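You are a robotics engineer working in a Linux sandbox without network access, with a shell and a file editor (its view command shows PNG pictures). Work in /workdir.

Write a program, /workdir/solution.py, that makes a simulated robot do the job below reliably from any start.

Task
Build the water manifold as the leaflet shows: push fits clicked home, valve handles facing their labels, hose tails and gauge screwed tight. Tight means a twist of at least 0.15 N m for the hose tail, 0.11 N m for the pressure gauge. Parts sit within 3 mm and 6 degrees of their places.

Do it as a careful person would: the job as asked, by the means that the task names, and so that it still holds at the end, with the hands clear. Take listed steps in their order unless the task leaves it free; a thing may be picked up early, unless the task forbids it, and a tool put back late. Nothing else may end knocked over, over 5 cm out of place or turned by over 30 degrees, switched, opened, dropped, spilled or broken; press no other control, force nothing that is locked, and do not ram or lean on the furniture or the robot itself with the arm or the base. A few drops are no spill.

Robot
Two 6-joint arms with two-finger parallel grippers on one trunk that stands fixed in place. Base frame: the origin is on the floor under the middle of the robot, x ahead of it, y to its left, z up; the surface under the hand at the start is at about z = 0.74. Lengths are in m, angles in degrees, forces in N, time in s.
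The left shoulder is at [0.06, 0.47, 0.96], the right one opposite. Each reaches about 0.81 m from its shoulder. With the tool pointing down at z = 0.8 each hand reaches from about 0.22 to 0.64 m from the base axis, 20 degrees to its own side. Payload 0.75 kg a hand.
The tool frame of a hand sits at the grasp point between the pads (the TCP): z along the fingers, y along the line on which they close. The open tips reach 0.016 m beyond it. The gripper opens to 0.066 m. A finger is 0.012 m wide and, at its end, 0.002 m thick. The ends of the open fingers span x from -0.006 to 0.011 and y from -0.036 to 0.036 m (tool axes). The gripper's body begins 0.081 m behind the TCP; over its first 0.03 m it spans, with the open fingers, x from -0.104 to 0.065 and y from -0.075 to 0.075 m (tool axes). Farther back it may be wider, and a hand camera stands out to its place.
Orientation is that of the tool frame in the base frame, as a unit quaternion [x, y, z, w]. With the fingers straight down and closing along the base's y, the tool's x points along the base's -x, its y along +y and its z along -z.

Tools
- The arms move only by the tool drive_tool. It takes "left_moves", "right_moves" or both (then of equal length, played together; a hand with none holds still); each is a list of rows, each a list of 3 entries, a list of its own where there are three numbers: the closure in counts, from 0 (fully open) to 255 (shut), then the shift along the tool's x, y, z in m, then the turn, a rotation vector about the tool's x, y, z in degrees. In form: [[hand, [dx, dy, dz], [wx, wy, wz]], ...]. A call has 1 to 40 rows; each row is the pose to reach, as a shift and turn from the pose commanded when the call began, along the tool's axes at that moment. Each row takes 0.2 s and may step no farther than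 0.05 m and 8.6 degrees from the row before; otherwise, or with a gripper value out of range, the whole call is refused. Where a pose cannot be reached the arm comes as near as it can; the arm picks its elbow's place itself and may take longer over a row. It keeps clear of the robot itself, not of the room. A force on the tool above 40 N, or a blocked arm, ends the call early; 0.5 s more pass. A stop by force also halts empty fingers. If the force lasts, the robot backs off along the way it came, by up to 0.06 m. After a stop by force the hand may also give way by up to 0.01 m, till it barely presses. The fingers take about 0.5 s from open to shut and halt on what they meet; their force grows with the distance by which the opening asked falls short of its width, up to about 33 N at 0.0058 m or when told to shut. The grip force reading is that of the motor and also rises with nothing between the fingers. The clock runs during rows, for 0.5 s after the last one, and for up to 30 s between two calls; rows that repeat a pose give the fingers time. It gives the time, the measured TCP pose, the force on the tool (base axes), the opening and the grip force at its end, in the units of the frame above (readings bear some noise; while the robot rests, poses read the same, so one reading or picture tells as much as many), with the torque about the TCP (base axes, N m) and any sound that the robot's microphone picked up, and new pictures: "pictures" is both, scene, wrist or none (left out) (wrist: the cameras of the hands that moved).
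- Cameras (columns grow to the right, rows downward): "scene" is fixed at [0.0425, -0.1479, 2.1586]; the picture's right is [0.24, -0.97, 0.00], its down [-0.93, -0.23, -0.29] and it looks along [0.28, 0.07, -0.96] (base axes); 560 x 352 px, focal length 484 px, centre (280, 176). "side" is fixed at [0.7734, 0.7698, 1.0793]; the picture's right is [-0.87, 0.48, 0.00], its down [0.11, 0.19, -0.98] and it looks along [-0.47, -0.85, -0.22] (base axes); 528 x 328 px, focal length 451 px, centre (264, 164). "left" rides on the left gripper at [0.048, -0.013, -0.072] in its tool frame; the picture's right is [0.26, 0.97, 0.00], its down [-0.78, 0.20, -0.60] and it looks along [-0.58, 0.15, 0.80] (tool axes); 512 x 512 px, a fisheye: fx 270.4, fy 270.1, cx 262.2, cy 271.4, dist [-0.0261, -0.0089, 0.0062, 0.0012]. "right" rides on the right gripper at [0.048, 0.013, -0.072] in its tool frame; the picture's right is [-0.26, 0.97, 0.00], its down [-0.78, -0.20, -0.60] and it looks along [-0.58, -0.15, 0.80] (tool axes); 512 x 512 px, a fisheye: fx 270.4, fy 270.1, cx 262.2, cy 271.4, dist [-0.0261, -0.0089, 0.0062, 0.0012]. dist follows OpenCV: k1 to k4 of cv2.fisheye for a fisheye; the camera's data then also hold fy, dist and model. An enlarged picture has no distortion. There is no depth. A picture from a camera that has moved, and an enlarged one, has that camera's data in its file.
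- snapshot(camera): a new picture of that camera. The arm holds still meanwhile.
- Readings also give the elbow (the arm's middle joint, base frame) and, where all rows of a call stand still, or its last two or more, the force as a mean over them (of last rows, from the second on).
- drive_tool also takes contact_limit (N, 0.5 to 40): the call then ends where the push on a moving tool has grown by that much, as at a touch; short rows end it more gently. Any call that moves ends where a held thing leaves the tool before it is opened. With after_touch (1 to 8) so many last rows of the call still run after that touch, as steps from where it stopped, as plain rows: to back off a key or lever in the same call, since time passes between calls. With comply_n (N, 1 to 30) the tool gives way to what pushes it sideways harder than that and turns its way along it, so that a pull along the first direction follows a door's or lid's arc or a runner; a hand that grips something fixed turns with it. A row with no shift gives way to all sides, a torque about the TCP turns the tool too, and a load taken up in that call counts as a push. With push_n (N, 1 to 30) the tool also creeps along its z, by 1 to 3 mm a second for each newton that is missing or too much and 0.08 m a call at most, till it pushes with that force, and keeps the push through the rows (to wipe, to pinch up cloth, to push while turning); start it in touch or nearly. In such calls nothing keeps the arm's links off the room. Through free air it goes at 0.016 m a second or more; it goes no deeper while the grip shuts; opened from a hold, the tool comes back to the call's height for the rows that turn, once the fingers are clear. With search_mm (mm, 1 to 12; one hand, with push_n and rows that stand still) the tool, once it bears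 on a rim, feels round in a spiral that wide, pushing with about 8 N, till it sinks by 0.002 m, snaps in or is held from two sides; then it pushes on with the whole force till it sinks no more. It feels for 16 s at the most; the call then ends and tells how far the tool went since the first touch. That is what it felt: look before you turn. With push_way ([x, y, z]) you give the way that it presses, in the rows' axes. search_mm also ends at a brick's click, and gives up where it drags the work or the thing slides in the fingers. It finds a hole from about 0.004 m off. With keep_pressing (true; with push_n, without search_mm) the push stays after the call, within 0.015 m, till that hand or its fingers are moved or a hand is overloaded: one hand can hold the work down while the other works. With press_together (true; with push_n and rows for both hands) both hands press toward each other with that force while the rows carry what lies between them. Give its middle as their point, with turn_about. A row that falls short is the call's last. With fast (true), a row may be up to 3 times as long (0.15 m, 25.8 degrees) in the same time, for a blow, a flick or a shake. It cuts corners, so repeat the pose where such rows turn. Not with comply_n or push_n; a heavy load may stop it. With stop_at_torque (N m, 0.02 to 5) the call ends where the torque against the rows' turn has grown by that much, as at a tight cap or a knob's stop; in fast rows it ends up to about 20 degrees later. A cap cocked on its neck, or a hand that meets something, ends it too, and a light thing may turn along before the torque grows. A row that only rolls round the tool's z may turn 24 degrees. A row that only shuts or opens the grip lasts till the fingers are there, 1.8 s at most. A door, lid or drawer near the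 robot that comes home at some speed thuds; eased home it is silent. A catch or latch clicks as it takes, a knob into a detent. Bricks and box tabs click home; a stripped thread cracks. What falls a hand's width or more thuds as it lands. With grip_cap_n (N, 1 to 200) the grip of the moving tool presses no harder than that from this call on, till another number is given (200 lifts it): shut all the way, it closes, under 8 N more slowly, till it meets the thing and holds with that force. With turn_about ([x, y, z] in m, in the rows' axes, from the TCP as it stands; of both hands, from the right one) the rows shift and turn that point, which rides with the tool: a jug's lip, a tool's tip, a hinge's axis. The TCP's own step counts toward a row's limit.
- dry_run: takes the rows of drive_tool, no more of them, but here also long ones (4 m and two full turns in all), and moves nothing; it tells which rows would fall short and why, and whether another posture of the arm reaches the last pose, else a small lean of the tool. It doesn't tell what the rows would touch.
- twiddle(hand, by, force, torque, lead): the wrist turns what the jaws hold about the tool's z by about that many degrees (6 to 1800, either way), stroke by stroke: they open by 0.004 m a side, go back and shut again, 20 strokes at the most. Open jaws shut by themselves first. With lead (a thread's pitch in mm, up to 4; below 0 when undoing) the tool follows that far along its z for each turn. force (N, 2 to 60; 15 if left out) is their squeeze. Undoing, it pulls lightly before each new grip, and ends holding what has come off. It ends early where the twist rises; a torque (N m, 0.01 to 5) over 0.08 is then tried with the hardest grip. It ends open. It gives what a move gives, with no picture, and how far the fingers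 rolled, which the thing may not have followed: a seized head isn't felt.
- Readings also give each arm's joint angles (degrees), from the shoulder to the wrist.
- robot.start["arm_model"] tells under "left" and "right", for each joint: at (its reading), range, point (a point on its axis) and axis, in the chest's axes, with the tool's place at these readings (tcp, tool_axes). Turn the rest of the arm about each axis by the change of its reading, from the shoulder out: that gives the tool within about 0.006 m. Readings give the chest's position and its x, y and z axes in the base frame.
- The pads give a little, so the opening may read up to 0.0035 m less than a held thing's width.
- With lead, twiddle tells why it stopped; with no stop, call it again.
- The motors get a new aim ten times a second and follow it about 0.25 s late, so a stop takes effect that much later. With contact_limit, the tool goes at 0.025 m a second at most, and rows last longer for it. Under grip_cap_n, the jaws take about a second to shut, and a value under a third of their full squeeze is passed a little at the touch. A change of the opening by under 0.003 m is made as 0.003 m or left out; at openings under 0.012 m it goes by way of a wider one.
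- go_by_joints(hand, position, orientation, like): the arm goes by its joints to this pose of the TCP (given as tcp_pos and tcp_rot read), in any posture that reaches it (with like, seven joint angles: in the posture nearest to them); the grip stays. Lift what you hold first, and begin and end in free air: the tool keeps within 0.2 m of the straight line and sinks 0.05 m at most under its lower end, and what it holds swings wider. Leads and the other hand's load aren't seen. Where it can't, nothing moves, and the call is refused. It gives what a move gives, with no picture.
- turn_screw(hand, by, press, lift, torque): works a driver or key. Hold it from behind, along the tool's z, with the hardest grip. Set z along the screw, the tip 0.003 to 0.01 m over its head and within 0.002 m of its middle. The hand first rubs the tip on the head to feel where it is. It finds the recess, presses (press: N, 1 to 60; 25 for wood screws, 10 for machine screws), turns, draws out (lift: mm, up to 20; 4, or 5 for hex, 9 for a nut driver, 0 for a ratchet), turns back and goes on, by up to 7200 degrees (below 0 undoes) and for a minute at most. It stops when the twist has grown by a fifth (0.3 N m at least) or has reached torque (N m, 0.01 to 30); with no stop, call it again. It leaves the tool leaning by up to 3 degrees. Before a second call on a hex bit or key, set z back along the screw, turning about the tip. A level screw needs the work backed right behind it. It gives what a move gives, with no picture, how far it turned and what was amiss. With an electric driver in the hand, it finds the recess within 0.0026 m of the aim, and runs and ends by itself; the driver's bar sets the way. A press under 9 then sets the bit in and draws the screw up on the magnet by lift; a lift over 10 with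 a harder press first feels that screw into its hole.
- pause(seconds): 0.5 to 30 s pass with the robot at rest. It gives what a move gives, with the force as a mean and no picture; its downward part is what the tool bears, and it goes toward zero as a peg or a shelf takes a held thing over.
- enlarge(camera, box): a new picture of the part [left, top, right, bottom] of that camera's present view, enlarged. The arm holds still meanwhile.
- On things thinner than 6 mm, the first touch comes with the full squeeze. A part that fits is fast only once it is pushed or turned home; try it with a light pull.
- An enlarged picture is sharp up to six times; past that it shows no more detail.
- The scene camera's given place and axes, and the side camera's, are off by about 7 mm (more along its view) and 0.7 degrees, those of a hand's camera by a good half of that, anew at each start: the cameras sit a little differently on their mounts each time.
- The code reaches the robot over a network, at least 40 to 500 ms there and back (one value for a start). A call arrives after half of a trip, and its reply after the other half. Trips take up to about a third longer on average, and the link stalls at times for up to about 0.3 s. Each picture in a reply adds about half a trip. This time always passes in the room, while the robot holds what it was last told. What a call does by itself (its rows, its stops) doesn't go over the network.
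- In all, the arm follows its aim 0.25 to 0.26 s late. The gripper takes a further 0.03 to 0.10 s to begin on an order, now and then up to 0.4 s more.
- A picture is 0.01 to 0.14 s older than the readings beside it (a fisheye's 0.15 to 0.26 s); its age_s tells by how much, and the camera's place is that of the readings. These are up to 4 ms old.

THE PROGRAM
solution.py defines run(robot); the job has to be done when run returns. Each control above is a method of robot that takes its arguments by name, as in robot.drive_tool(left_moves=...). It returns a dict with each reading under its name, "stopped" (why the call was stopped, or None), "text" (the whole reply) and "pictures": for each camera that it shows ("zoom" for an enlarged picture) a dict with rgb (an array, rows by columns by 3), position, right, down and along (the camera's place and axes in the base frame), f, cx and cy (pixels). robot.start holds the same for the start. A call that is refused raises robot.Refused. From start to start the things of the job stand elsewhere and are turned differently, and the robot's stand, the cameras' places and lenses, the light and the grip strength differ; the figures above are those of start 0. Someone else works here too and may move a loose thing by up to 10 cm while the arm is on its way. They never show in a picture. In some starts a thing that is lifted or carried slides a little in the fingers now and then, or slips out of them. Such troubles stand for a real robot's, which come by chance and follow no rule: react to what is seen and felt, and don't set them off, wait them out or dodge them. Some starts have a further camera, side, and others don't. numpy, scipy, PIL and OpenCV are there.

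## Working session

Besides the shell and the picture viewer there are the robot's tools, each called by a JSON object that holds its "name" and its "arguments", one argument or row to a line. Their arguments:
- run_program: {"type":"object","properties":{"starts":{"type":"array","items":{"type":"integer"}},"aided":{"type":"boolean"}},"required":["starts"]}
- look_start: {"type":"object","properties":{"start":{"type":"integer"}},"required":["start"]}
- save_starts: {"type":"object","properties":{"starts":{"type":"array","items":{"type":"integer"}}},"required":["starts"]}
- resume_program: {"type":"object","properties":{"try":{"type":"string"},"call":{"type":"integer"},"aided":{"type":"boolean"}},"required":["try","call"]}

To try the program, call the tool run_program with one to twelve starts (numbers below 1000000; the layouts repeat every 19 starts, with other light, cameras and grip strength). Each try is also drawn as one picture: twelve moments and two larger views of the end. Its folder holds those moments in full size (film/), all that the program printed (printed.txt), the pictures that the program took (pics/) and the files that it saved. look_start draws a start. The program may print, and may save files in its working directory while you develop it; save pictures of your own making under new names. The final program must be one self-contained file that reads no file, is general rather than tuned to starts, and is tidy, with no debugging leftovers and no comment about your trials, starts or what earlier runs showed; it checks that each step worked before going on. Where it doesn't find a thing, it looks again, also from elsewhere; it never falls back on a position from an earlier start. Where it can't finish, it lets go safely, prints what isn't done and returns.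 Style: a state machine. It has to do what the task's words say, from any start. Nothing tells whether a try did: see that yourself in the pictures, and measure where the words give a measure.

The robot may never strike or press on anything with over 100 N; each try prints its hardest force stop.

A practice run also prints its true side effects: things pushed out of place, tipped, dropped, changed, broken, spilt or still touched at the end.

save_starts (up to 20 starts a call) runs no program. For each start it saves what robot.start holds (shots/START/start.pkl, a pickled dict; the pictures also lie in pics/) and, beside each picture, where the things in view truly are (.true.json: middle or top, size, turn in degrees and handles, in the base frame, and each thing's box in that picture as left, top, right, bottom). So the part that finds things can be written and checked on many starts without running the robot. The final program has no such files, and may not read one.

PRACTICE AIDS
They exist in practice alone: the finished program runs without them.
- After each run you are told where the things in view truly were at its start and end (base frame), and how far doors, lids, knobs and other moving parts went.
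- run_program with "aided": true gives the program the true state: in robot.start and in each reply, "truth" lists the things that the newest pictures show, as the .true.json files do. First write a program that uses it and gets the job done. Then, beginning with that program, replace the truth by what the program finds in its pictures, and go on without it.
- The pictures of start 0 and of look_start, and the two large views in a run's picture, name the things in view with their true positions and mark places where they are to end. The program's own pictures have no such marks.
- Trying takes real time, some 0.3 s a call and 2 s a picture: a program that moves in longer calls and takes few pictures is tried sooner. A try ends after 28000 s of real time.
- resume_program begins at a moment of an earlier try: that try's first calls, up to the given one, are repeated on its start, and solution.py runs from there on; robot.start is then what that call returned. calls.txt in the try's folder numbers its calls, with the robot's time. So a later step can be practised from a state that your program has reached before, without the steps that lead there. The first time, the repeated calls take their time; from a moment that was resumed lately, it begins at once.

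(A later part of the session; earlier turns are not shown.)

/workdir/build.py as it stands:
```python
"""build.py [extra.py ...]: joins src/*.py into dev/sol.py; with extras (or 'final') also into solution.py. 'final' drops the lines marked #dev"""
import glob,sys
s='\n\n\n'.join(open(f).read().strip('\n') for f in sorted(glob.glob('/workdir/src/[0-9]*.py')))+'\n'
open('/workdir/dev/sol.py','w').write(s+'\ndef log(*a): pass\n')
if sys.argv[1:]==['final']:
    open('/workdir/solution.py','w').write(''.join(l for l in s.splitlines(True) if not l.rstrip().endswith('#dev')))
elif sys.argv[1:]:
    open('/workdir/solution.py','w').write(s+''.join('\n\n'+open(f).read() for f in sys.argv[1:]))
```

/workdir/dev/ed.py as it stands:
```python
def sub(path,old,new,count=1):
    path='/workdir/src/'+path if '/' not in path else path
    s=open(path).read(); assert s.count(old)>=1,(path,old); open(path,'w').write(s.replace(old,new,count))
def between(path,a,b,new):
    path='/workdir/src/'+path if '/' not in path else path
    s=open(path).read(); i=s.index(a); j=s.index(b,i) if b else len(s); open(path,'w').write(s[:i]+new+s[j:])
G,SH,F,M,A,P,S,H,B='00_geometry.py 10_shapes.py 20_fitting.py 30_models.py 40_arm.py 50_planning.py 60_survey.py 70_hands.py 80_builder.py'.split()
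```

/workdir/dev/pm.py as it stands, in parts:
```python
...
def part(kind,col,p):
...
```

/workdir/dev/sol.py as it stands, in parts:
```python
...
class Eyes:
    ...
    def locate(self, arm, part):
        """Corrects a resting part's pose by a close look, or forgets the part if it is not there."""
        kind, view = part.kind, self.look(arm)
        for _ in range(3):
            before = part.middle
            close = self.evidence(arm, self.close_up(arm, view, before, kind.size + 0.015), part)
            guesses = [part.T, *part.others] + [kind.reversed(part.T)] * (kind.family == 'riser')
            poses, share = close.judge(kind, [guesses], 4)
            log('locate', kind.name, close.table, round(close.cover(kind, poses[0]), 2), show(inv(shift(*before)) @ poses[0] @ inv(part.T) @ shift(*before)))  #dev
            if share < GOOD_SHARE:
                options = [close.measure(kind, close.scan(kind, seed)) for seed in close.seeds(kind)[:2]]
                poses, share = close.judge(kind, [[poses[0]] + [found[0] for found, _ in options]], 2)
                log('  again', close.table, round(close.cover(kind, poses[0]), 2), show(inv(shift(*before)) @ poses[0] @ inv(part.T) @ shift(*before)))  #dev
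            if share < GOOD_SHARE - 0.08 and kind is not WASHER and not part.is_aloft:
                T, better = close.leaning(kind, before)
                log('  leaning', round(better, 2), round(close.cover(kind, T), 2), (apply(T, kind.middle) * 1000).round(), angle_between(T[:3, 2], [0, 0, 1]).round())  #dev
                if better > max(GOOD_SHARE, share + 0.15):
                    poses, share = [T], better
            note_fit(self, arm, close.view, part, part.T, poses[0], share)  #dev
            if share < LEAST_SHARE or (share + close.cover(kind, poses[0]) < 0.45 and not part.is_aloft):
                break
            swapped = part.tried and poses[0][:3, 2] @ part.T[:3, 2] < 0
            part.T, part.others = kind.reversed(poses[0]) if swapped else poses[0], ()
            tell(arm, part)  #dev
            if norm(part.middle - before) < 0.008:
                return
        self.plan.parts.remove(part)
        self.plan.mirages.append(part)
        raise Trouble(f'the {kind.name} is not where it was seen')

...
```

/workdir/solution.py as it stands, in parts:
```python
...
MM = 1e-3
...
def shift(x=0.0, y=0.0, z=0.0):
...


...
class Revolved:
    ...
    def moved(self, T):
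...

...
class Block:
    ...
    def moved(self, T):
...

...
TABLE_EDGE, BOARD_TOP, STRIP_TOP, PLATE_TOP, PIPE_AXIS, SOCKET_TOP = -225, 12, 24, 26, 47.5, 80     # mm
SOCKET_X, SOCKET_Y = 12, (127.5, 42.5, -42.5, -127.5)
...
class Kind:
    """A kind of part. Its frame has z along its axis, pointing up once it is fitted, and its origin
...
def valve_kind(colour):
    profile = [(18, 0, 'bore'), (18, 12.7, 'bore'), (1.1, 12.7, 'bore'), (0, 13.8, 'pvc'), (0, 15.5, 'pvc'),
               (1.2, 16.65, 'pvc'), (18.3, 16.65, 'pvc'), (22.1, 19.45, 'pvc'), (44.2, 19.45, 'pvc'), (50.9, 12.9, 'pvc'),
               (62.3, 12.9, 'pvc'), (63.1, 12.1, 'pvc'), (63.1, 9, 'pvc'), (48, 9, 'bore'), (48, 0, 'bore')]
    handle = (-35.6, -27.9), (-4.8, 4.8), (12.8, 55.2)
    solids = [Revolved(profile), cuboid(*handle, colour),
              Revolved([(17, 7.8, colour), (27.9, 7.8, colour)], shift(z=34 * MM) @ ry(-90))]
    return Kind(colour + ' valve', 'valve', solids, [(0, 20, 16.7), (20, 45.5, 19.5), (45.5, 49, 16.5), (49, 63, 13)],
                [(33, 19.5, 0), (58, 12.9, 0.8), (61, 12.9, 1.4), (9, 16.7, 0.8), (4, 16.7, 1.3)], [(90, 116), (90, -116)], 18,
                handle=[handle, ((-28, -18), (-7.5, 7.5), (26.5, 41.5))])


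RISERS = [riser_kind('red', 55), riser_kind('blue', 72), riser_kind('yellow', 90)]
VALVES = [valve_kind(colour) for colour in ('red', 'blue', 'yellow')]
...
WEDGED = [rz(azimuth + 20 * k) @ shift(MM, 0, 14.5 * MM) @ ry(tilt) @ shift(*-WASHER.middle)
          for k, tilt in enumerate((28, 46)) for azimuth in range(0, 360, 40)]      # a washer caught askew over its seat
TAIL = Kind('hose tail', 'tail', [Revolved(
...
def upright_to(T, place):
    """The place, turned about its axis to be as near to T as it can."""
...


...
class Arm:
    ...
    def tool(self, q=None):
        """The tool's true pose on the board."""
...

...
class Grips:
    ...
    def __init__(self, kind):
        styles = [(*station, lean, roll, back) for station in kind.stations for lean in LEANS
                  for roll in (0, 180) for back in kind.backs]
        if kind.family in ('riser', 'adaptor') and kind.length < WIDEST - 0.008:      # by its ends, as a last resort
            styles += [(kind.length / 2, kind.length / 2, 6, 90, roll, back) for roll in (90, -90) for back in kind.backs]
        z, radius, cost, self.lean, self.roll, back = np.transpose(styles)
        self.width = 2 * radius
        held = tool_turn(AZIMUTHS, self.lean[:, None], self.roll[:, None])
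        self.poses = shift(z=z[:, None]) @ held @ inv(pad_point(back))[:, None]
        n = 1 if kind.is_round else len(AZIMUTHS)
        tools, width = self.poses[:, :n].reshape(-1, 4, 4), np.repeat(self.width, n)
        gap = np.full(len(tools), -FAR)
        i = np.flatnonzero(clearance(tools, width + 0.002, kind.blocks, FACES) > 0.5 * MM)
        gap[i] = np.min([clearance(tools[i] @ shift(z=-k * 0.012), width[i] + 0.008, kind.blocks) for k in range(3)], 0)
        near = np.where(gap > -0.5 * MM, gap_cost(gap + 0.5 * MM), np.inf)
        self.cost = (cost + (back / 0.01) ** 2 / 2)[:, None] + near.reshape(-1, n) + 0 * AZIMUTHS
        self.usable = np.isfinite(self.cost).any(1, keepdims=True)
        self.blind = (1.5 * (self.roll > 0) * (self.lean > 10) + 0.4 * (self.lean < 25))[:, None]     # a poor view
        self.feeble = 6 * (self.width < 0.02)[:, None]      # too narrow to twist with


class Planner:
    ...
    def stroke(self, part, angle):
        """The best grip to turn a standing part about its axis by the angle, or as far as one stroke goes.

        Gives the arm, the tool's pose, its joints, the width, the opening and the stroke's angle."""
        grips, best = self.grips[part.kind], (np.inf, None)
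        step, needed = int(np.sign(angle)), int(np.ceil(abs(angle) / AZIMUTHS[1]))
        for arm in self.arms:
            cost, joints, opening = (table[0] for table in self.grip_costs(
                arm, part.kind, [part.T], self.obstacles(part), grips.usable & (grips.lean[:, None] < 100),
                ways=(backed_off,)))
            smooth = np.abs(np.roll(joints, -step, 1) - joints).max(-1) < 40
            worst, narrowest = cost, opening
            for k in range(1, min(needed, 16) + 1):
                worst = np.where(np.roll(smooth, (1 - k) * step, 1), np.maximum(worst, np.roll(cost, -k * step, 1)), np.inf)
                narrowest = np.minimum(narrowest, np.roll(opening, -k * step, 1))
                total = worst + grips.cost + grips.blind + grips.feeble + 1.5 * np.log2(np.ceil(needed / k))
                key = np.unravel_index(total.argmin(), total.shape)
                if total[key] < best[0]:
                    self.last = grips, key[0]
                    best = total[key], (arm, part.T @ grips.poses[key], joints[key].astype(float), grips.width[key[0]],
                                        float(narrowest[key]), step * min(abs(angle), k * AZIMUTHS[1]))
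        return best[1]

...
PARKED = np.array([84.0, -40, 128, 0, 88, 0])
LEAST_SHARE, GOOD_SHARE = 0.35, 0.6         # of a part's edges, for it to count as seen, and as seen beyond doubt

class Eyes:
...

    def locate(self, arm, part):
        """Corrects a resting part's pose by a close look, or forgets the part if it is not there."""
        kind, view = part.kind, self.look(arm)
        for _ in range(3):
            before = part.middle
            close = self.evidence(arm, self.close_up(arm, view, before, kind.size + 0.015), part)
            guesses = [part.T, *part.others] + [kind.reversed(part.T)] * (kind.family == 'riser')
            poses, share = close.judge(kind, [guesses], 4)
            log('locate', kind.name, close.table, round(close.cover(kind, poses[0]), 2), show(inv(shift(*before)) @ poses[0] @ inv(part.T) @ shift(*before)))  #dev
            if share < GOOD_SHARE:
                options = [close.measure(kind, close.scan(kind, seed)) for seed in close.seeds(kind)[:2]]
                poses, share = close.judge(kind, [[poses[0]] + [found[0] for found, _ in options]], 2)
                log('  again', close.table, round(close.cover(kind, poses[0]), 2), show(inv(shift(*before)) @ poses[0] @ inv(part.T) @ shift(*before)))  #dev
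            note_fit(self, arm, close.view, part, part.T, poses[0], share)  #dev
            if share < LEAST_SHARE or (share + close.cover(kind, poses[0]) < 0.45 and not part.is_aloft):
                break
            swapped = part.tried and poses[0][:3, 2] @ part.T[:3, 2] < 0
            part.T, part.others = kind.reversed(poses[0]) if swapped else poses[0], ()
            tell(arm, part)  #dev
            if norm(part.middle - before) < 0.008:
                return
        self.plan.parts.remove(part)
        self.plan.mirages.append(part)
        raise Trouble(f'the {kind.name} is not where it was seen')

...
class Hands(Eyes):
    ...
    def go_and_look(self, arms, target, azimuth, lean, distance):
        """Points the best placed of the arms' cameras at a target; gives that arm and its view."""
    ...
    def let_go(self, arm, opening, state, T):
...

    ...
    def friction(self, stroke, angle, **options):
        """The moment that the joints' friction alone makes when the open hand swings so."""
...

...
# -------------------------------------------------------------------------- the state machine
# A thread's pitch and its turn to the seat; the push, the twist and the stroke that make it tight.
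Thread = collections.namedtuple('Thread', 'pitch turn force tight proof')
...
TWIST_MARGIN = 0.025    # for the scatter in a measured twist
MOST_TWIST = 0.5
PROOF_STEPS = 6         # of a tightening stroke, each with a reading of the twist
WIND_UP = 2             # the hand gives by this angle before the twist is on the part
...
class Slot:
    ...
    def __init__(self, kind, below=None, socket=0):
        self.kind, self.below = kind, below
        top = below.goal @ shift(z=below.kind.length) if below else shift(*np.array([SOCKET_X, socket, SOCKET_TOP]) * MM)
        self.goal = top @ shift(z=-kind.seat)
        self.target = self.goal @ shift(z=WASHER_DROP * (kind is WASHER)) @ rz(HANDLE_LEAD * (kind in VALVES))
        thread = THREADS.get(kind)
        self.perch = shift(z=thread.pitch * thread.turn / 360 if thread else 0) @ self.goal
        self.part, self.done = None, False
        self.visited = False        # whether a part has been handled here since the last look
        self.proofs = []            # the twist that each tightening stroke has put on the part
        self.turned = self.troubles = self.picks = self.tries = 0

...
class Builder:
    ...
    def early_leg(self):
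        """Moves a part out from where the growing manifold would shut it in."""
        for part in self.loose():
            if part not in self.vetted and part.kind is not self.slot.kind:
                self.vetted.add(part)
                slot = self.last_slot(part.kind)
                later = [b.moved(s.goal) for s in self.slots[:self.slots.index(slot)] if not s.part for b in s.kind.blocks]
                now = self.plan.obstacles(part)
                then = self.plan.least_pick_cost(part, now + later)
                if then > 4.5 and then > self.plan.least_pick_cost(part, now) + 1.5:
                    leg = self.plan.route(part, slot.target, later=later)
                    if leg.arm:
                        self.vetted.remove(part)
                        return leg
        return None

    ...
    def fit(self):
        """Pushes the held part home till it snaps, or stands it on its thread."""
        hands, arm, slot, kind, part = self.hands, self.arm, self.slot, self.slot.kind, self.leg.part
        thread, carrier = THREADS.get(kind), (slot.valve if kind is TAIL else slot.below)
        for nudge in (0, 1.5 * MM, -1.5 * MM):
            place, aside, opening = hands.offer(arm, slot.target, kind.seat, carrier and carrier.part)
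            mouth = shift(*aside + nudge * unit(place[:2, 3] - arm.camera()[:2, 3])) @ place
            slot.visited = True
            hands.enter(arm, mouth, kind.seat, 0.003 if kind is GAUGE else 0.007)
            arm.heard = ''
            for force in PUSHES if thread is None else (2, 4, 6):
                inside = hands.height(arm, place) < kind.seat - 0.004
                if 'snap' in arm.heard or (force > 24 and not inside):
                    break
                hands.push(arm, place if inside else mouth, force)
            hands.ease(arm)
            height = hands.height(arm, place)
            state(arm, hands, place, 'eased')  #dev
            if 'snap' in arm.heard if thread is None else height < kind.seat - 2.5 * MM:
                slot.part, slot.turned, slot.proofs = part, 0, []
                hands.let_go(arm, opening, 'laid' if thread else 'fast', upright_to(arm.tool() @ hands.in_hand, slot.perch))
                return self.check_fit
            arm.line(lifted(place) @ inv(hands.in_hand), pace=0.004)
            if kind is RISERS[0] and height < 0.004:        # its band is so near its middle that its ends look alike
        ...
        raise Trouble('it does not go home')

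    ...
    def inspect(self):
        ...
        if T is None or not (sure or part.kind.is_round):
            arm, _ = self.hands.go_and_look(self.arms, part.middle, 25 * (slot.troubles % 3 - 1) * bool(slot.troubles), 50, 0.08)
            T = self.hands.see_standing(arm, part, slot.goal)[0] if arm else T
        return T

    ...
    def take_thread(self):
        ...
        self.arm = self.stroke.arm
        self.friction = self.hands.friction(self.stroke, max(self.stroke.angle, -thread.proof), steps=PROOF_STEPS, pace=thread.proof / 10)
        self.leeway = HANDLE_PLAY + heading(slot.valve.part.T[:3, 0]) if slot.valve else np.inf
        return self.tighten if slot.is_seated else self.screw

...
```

```bash
cd /workdir; PYTHONPATH=dev python - <<'EOF'
from ed import *
sub(M,"""               (1.2, 16.65, 'pvc'), (18.3, 16.65, 'pvc'), (22.1, 19.45, 'pvc'), (44.2, 19.45, 'pvc'), (50.9, 12.9, 'pvc'),
               (62.3, 12.9, 'pvc'), (63.1, 12.1, 'pvc'), (63.1, 9, 'pvc'), (48, 9, 'bore'), (48, 0, 'bore')]
""","""               (1.2, 16.65, 'pvc'), (18.3, 16.65, 'pvc'), (22.1, 19.45, 'pvc'), (44.2, 19.45, 'pvc'),
               (50.9, 12.9, 'pvc'), (62.3, 12.9, 'pvc'), (63.1, 12.1, 'pvc'), (63.1, 9, 'pvc'), (48, 9, 'bore'),
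               (48, 0, 'bore')]
""")
between(M,"    return Kind(colour + ' valve'","RISERS =","""    hull = [(0, 20, 16.7), (20, 45.5, 19.5), (45.5, 49, 16.5), (49, 63, 13)]
    stations = [(33, 19.5, 0), (58, 12.9, 0.8), (61, 12.9, 1.4), (9, 16.7, 0.8), (4, 16.7, 1.3)]
    return Kind(colour + ' valve', 'valve', solids, hull, stations, [(90, 116), (90, -116)], 18,
                handle=[handle, ((-28, -18), (-7.5, 7.5), (26.5, 41.5))])


""")
sub(M,"""for azimuth in range(0, 360, 40)]      # a washer caught askew over its seat""","""for azimuth in range(0, 360, 40)]      # caught askew over its seat""")
sub(P,"""            styles += [(kind.length / 2, kind.length / 2, 6, 90, roll, back) for roll in (90, -90) for back in kind.backs]
""","""            half = kind.length / 2
            styles += [(half, half, 6, 90, roll, back) for roll in (90, -90) for back in kind.backs]
""")
sub(P,"""                worst = np.where(np.roll(smooth, (1 - k) * step, 1), np.maximum(worst, np.roll(cost, -k * step, 1)), np.inf)
""","""                onward = np.where(np.roll(smooth, (1 - k) * step, 1), np.roll(cost, -k * step, 1), np.inf)
                worst = np.maximum(worst, onward)
""")
sub(H,"""        Gives the angle reached, and the moment about the axis in the later steps (infinity if its rise stopped them).\"\"\"""",
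"""        Gives the angle reached, and the mean moment about the axis in the later steps: infinity if its rise
        stopped them.\"\"\"""")
sub(B,"""        top = below.goal @ shift(z=below.kind.length) if below else shift(*np.array([SOCKET_X, socket, SOCKET_TOP]) * MM)
""","""        top = below.goal @ shift(z=below.kind.length) if below else shift(SOCKET_X * MM, socket * MM, SOCKET_TOP * MM)
""")
sub(B,"""                later = [b.moved(s.goal) for s in self.slots[:self.slots.index(slot)] if not s.part for b in s.kind.blocks]
""","""                before = [s for s in self.slots[:self.slots.index(slot)] if not s.part]
                later = [block.moved(s.goal) for s in before for block in s.kind.blocks]
""")
sub(B,"""                hands.let_go(arm, opening, 'laid' if thread else 'fast', upright_to(arm.tool() @ hands.in_hand, slot.perch))
""","""                T = upright_to(arm.tool() @ hands.in_hand, slot.perch)
                hands.let_go(arm, opening, 'laid' if thread else 'fast', T)
""")
sub(B,"""            arm, _ = self.hands.go_and_look(self.arms, part.middle, 25 * (slot.troubles % 3 - 1) * bool(slot.troubles), 50, 0.08)
""","""            azimuth = 25 * (slot.troubles % 3 - 1) if slot.troubles else 0
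            arm, _ = self.hands.go_and_look(self.arms, part.middle, azimuth, 50, 0.08)
""")
sub(B,"""        self.friction = self.hands.friction(self.stroke, max(self.stroke.angle, -thread.proof), steps=PROOF_STEPS, pace=thread.proof / 10)
""","""        swing = max(self.stroke.angle, -thread.proof)
        self.friction = self.hands.friction(self.stroke, swing, steps=PROOF_STEPS, pace=thread.proof / 10)
""")
sub(B,"MOST_TWIST = 0.5\n","MOST_TWIST = 0.5        # no stroke twists harder, to spare the thread\n")
sub(B,"# A thread's pitch and its turn to the seat; the push, the twist and the stroke that make it tight.","# A thread's pitch and its turn to the seat; the push, the twist (N m) and the stroke that make it tight.")
sub(H,"    def locate(self, arm, part):\n        \"\"\"Corrects a resting part's pose by a close look, or forgets the part if it is not there.\"\"\"","    def locate(self, arm, part):\n        \"\"\"Corrects a resting part's pose by a close look, or forgets the part if it is not there.\n\n        It is sought as it was seen before, then in each way to rest, then leaning on something.\"\"\"")
sub(H,"LEAST_SHARE, GOOD_SHARE = 0.35, 0.6         # of a part's edges, for it to count as seen, and as seen beyond doubt",
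"LEAST_SHARE, FAIR_SHARE, GOOD_SHARE = 0.35, 0.52, 0.6      # of a part's edges: it is seen at all, fairly, beyond doubt")
sub(H,"share < GOOD_SHARE - 0.08 and","share < FAIR_SHARE and")
EOF
python build.py final; python -m pyflakes solution.py 2>&1 | head; python -c "
import ast,sys; ast.parse(open('/workdir/solution.py').read())"; grep -nE "log\(|tell\(|note_fit|state\(arm|show\(|truth|#dev|\.table" solution.py; awk 'length>120' solution.py; wc -l solution.py; diff final_v1.py solution.py | head -300
```

```text
python3.13: No module named pyflakes
276:    log = np.log(np.asarray(rgb, np.float32) + 12)
1482:        cost = 0.5 * np.einsum('...k,...k', d, d) + np.float32(np.log(widths.prod()) + rarity * seldom)
2548 solution.py
610,611c610,612
<                (1.2, 16.65, 'pvc'), (18.3, 16.65, 'pvc'), (22.1, 19.45, 'pvc'), (44.2, 19.45, 'pvc'), (50.9, 12.9, 'pvc'),
<                (62.3, 12.9, 'pvc'), (63.1, 12.1, 'pvc'), (63.1, 9, 'pvc'), (48, 9, 'bore'), (48, 0, 'bore')]
---
>                (1.2, 16.65, 'pvc'), (18.3, 16.65, 'pvc'), (22.1, 19.45, 'pvc'), (44.2, 19.45, 'pvc'),
>                (50.9, 12.9, 'pvc'), (62.3, 12.9, 'pvc'), (63.1, 12.1, 'pvc'), (63.1, 9, 'pvc'), (48, 9, 'bore'),
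>                (48, 0, 'bore')]
615,616c616,618
<     return Kind(colour + ' valve', 'valve', solids, [(0, 20, 16.7), (20, 45.5, 19.5), (45.5, 49, 16.5), (49, 63, 13)],
<                 [(33, 19.5, 0), (58, 12.9, 0.8), (61, 12.9, 1.4), (9, 16.7, 0.8), (4, 16.7, 1.3)], [(90, 116), (90, -116)], 18,
---
>     hull = [(0, 20, 16.7), (20, 45.5, 19.5), (45.5, 49, 16.5), (49, 63, 13)]
>     stations = [(33, 19.5, 0), (58, 12.9, 0.8), (61, 12.9, 1.4), (9, 16.7, 0.8), (4, 16.7, 1.3)]
>     return Kind(colour + ' valve', 'valve', solids, hull, stations, [(90, 116), (90, -116)], 18,
631c633,634
<     [(0, 2.2, 5), (2.2, 10.5, 7.4), (10.5, 18, 12)], [(14.5, 12, 0)], [(67, 0)], 10.45, squeeze=3, backs=(9, 11, 12.5))
---
>     [(0, 2.2, 5), (2.2, 10.5, 7.4), (10.5, 18, 12)], [(14.5, 12, 0), (3, 7.4, 3)], [(67, 0), (90, 0)], 10.45,
>     squeeze=3, backs=(9, 11, 12.5))
633c636
<           for k, tilt in enumerate((28, 46)) for azimuth in range(0, 360, 40)]      # a washer caught askew over its seat
---
>           for k, tilt in enumerate((28, 46)) for azimuth in range(0, 360, 40)]      # caught askew over its seat
1100c1103,1104
<             styles += [(kind.length / 2, kind.length / 2, 6, 90, roll, back) for roll in (90, -90) for back in kind.backs]
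---
>             half = kind.length / 2
>             styles += [(half, half, 6, 90, roll, back) for roll in (90, -90) for back in kind.backs]
1263a1268,1276
>     def refuge(self, arm, part, tool, width):
>         """The tool's pose and joints to let a part go in the open, held as it was taken at that pose; or None."""
>         blocks = self.obstacles(part)
>         under = shift(*part.middle[:2], apply(part.T, part.kind.corners)[:, 2].min() - 5 * MM)
>         spots = [spot for spot, room in self.spots(blocks) if room > part.kind.size + 0.012 and spot[0, 3] < 0]
>         tools = (np.reshape(spots, (-1, 1, 4, 4)) @ rz(AZIMUTHS) @ inv(under) @ tool).reshape(-1, 4, 4)
>         cost, joints, _ = self.hold_costs(arm, tools, width, blocks)
>         return (tools[cost.argmin()], joints[cost.argmin()]) if np.isfinite(cost).any() else None
> 
1292c1305,1306
<                 worst = np.where(np.roll(smooth, (1 - k) * step, 1), np.maximum(worst, np.roll(cost, -k * step, 1)), np.inf)
---
>                 onward = np.where(np.roll(smooth, (1 - k) * step, 1), np.roll(cost, -k * step, 1), np.inf)
>                 worst = np.maximum(worst, onward)
1590a1605,1616
>     def sweep(self, kind, middle, rest):
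>         """The best score and pose of a part that is tilted like the rest, with its middle near that point."""
>         grid = np.mgrid[-6:7, -6:7].reshape(2, -1).T * max(kind.size / 12, 2 * MM)
>         offsets, scores = np.c_[grid, 0 * grid[:, 0]], []
>         moves = self.cells(middle + offsets, 0) - self.cells(middle, 0)
>         for yaw in AZIMUTHS[:1 if kind.is_round and abs(rest[2, 2]) > 0.99 else None]:
>             T = shift(*middle) @ rz(yaw) @ pose(rest[:3, :3], (0, 0, 0)) @ shift(*-kind.middle)
>             points, materials, weights = kind.template(self.seen @ T)
>             found = self.gain.take(self.cells(apply(T, points), materials) + moves[:, None], mode='clip') @ weights
>             scores.append((found.max(), shift(*offsets[found.argmax()]) @ T))
>         return max(scores, key=lambda option: option[0])
> 
1593,1604c1619,1620
<         grid = np.mgrid[-6:7, -6:7].reshape(2, -1).T * max(kind.size / 12, 2 * MM)
<         offsets, options = np.c_[grid, 0 * grid[:, 0]], []
<         for rest in kind.rests:
<             middle = self.level(seed, seed[2].clip(0, PLATE_TOP * MM) + apply(rest, kind.middle)[2])
<             moves = self.cells(middle + offsets, 0) - self.cells(middle, 0)
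<             scores = []
<             for yaw in AZIMUTHS[:1 if kind.is_round and abs(rest[2, 2]) > 0.99 else None]:
<                 T = shift(*middle) @ rz(yaw) @ pose(rest[:3, :3], (0, 0, 0)) @ shift(*-kind.middle)
<                 points, materials, weights = kind.template(self.seen @ T)
<                 found = self.gain.take(self.cells(apply(T, points), materials) + moves[:, None], mode='clip') @ weights
<                 scores.append((found.max(), shift(*offsets[found.argmax()]) @ T))
<             options += sorted(scores, key=lambda option: -option[0])[:1]
---
>         floor = seed[2].clip(0, PLATE_TOP * MM)
>         options = [self.sweep(kind, self.level(seed, floor + apply(rest, kind.middle)[2]), rest) for rest in kind.rests]
1606a1623,1634
>     def leaning(self, kind, middle):
>         """The pose of a part near that point that may lean on something at any angle, and its share of edges."""
>         options = [self.sweep(kind, middle, ry(tilt) @ rz(roll)) for tilt in (25, 50, 70, 110, 130, 155)
>                    for roll in range(0, 360, 360 if kind.is_round else 45)]
>         doubt, fits = spread(4, 12, shift(*kind.middle)), []
>         for _, T in sorted(options, key=lambda option: -option[0])[:6]:
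>             for _ in range(4):
>                 fit = align([self.view], kind.solids, self.seen @ T, doubt, self.bodies)
>                 T = tidy(kind, inv(self.seen) @ fit.T)
>                 fits.append((T, fit.share * (norm(apply(T, kind.middle) - middle) < 0.025)))
>         return max(fits, key=lambda fit: fit[1])
> 
1655c1683,1684
<                 if cover < 0.12 or share < 0.5 or refuted > 1 or middle[0] < TABLE_EDGE * MM:
---
>                 off_table = SUPPORTS[0].distance(middle[None] * [1, 1, 0])[0] > MM
>                 if cover < 0.12 or share < 0.5 or refuted > 1 or off_table:
1668c1697
< LEAST_SHARE, GOOD_SHARE = 0.35, 0.6         # of a part's edges, for it to count as seen, and as seen beyond doubt
---
> LEAST_SHARE, FAIR_SHARE, GOOD_SHARE = 0.35, 0.52, 0.6      # of a part's edges: it is seen at all, fairly, beyond doubt
1746c1775,1777
<         """Corrects a resting part's pose by a close look, or forgets the part if it is not there."""
---
>         """Corrects a resting part's pose by a close look, or forgets the part if it is not there.
> 
>         It is sought as it was seen before, then in each way to rest, then leaning on something."""
1755a1787,1790
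>             if share < FAIR_SHARE and kind is not WASHER and not part.is_aloft:
>                 T, better = close.leaning(kind, before)
>                 if better > max(GOOD_SHARE, share + 0.15):
>                     poses, share = [T], better
1821c1856,1857
<         self.width = self.taken_at = None   # of the grip on the held part
---
>         self.width = None       # of the grip on the held part
>         self.way_back = None    # the tool's pose and joints at which to be rid of it
1899c1935
<         self.held, self.in_hand, self.taken_at, part.state = part, inv(tool) @ part.T, (tool, q), 'held'
---
>         self.held, self.in_hand, self.way_back, part.state = part, inv(tool) @ part.T, (tool, q), 'held'
1904c1940,1944
<         self.see_held(arm, self.look(arm), 3, 6)
---
>         try:
>             self.see_held(arm, self.look(arm), 3, 6)
>         except Trouble:     # it may have been propped up in an odd way, and would be so again
>             self.way_back = self.plan.refuge(arm, part, tool, self.width) or self.way_back
>             raise
1936,1937c1976,1977
<         """Returns the held part to where it was taken."""
<         tool, q = self.taken_at
---
>         """Lays the held part down as it was taken."""
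>         tool, q = self.way_back
2005,2009c2045,2065
<     @staticmethod
<     def moment(stroke):
<         """The torque on the hand about the stroke's axis, as it reads with the joints' friction."""
<         arm = stroke.arm
<         return arm.torque[2] + np.cross(arm.tool()[:3, 3] - stroke.axis[:3, 3], arm.force)[2]
---
>     def turn_pressing(self, stroke, angle, force, steps=1, **options):
>         """Swings the hand in so many steps while it bears down with that force.
> 
>         Gives the angle reached, and the mean moment about the axis in the later steps: infinity if its rise
>         stopped them."""
>         arm, ends, moments = stroke.arm, np.linspace(0, angle, steps + 1), []
>         for start, end in zip(ends, ends[1:]):
>             turned = self.swing(stroke, start, end, wrench=self.bearing_down(arm, stroke.axis, force), **options)
>             stopped = arm.reply['stopped']
>             if stopped and 'torque' not in stopped:
>                 raise Trouble(f'the {arm.side} arm was {stopped}')
>             if stopped:
>                 return turned, np.inf
>             moments.append(arm.torque[2] + np.cross(arm.tool()[:3, 3] - stroke.axis[:3, 3], arm.force)[2])
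>         return turned, np.mean(moments[steps // 2:])
> 
>     def friction(self, stroke, angle, **options):
>         """The moment that the joints' friction alone makes when the open hand swings so."""
>         turned, moment = self.turn_pressing(stroke, angle, 0, **options)
>         self.swing(stroke, turned, 0)
>         return moment
2012c2068
<         """Grips, bears down, turns and lets go; gives the angle turned and the moment then (infinity at a stop)."""
---
>         """Grips, bears down, turns and lets go; gives the angle turned and the moment."""
2018,2023c2074,2075
<         turned = self.swing(stroke, 0, angle, wrench=self.bearing_down(arm, stroke.axis, force), **options)
<         stopped = arm.reply['stopped']
<         if stopped and 'torque' not in stopped:
<             raise Trouble(f'the {arm.side} arm was {stopped}')
<         moment = np.inf if stopped else self.moment(stroke)
<         if not stopped:
---
>         turned, moment = self.turn_pressing(stroke, angle, force, **options)
>         if np.isfinite(moment):
2030c2082
< # A thread's pitch and its turn to the seat; the push, the twist and the stroke that make it tight.
---
> # A thread's pitch and its turn to the seat; the push, the twist (N m) and the stroke that make it tight.
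2032,2033c2084,2085
< THREADS = {TAIL: Thread(1.9 * MM, 1130, 27, 0.15, 3.5), GAUGE: Thread(1.34 * MM, 1080, 20, 0.11, 25)}
< SEATED = 0.07           # a twist over this shows that the thread no longer runs free
---
> THREADS = {TAIL: Thread(1.9 * MM, 1130, 27, 0.15, 7.5), GAUGE: Thread(1.34 * MM, 1080, 20, 0.11, 25)}
> SEATED = 0.1            # this much twist shows that the thread no longer runs free
2034a2087,2089
> MOST_TWIST = 0.5        # no stroke twists harder, to spare the thread
> PROOF_STEPS = 6         # of a tightening stroke, each with a reading of the twist
> WIND_UP = 2             # the hand gives by this angle before the twist is on the part
2040c2095
< MOST_TROUBLES, MOST_PICKS, MOST_PROOFS = 12, 16, 20     # for one place in the manifold
---
> MOST_TROUBLES, MOST_PICKS, MOST_PROOFS = 12, 16, 10     # for one place in the manifold
2049c2104
<         top = below.goal @ shift(z=below.kind.length) if below else shift(*np.array([SOCKET_X, socket, SOCKET_TOP]) * MM)
---
>         top = below.goal @ shift(z=below.kind.length) if below else shift(SOCKET_X * MM, socket * MM, SOCKET_TOP * MM)
2056d2110
<         self.idle = []              # the twist read in the empty swings of a screwing hand: its joints' friction
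2070c2124
<         return bool(self.proofs) and self.proofs[-1] > SEATED
---
>         return bool(self.proofs) and self.proofs[-1] >= SEATED
2074,2076c2128,2130
<         """Whether two of the last strokes were tight by a margin, or four were tight at all."""
<         excess = np.sort(self.proofs[-6:]) - THREADS[self.kind].tight
<         return excess[-2:].sum() >= 2 * TWIST_MARGIN and (excess >= 0).sum() >= 2 or (excess >= 0).sum() >= 4
---
>         """Whether one stroke was tight by a margin, or two were tight at all."""
>         excess = np.array(self.proofs) - THREADS[self.kind].tight
>         return (excess >= TWIST_MARGIN).any() or (excess >= 0).sum() >= 2
2110a2165
>         self.friction = 0           # what its joints add to the twist as read
2259c2314,2315
<                 later = [b.moved(s.goal) for s in self.slots[:self.slots.index(slot)] if not s.part for b in s.kind.blocks]
---
>                 before = [s for s in self.slots[:self.slots.index(slot)] if not s.part]
>                 later = [block.moved(s.goal) for s in before for block in s.kind.blocks]
2317c2373,2374
<                 hands.let_go(arm, opening, 'laid' if thread else 'fast', upright_to(arm.tool() @ hands.in_hand, slot.perch))
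---
>                 T = upright_to(arm.tool() @ hands.in_hand, slot.perch)
>                 hands.let_go(arm, opening, 'laid' if thread else 'fast', T)
2368c2425,2426
<             arm, _ = self.hands.go_and_look(self.arms, part.middle, 25 * (slot.troubles % 3 - 1) * bool(slot.troubles), 50, 0.08)
---
>             azimuth = 25 * (slot.troubles % 3 - 1) if slot.troubles else 0
>             arm, _ = self.hands.go_and_look(self.arms, part.middle, azimuth, 50, 0.08)
2391,2392c2449,2450
<         slot = self.slot
<         self.stroke = self.hands.take_standing(slot.part, -THREADS[slot.kind].turn)
---
>         slot, thread = self.slot, THREADS[self.slot.kind]
>         self.stroke = self.hands.take_standing(slot.part, -thread.turn)
2395a2454,2455
>         swing = max(self.stroke.angle, -thread.proof)
>         self.friction = self.hands.friction(self.stroke, swing, steps=PROOF_STEPS, pace=thread.proof / 10)
2412,2413c2472
<         twist = self.twist(40, force=THREADS[self.slot.kind].force, pace=1.2, stop_at_torque=0.1)
<         if twist < 0.11:
---
>         if self.twist(40, force=THREADS[self.slot.kind].force, pace=1.2, stop_at_torque=SEATED) < SEATED:
2414a2474
>         self.slot.proofs.append(SEATED)
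2421c2481,2482
<         if slot.is_tight or slot.is_overturned or self.leeway < thread.proof:
---
>         angle = min(thread.proof, self.leeway + WIND_UP)
>         if slot.is_tight or slot.is_overturned or angle < 0.8 * thread.proof:
2423,2427c2484,2487
<         misses = sum(SEATED < twist < thread.tight + TWIST_MARGIN for twist in slot.proofs[-6:])
<         angle = min(thread.proof + misses, self.leeway)
<         slot.proofs.append(self.twist(angle, force=thread.force, pace=angle / 8, stop_at_torque=0.5))
<         self.leeway -= angle * slot.is_seated
<         return self.tighten if slot.is_seated or slot.is_tight else self.screw
---
>         twist = self.twist(angle, force=thread.force, steps=PROOF_STEPS, pace=angle / 10, stop_at_torque=MOST_TWIST)
>         slot.proofs.append(min(twist, MOST_TWIST))
>         self.leeway -= (angle - WIND_UP) * slot.is_seated
>         return self.tighten if slot.is_seated else self.screw
2432c2492
<         Gives the twist on the part at the stroke's end, or infinity if its rise stopped the stroke."""
---
>         Gives the twist on the part toward the stroke's end, or infinity if its rise stopped the stroke."""
2434c2494
<         turned, reading = self.hands.wrench_on(stroke, part.kind, max(stroke.angle, -angle), **options)
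---
>         turned, moment = self.hands.wrench_on(stroke, part.kind, max(stroke.angle, -angle), **options)
2439,2440d2498
<         if turned < -2:
<             slot.idle.append(self.hands.moment(stroke))
2442,2443c2500
<         twist = reading + np.median(slot.idle or [-0.07])
<         return twist
---
>         return moment - self.friction
2456c2513
<             print(f'{slot.name}: tight, with a twist of about {np.sort(slot.proofs[-6:])[-2]:.2f} N m')
---
>             print(f'{slot.name}: tight, with a twist of about {max(slot.proofs):.2f} N m')
2468d2524
<         self.slot.idle = []
```

```bash
cd /workdir; cp -r src src_v40; cp solution.py final_v2.py; python -c "print([(s,s%19) for s in (7011,7013,7016,7017,7021,7026,7029,7012,7015,7019,7023,7025)])"
```

```text
[(7011, 0), (7013, 2), (7016, 5), (7017, 6), (7021, 10), (7026, 15), (7029, 18), (7012, 1), (7015, 4), (7019, 8), (7023, 12), (7025, 14)]
```

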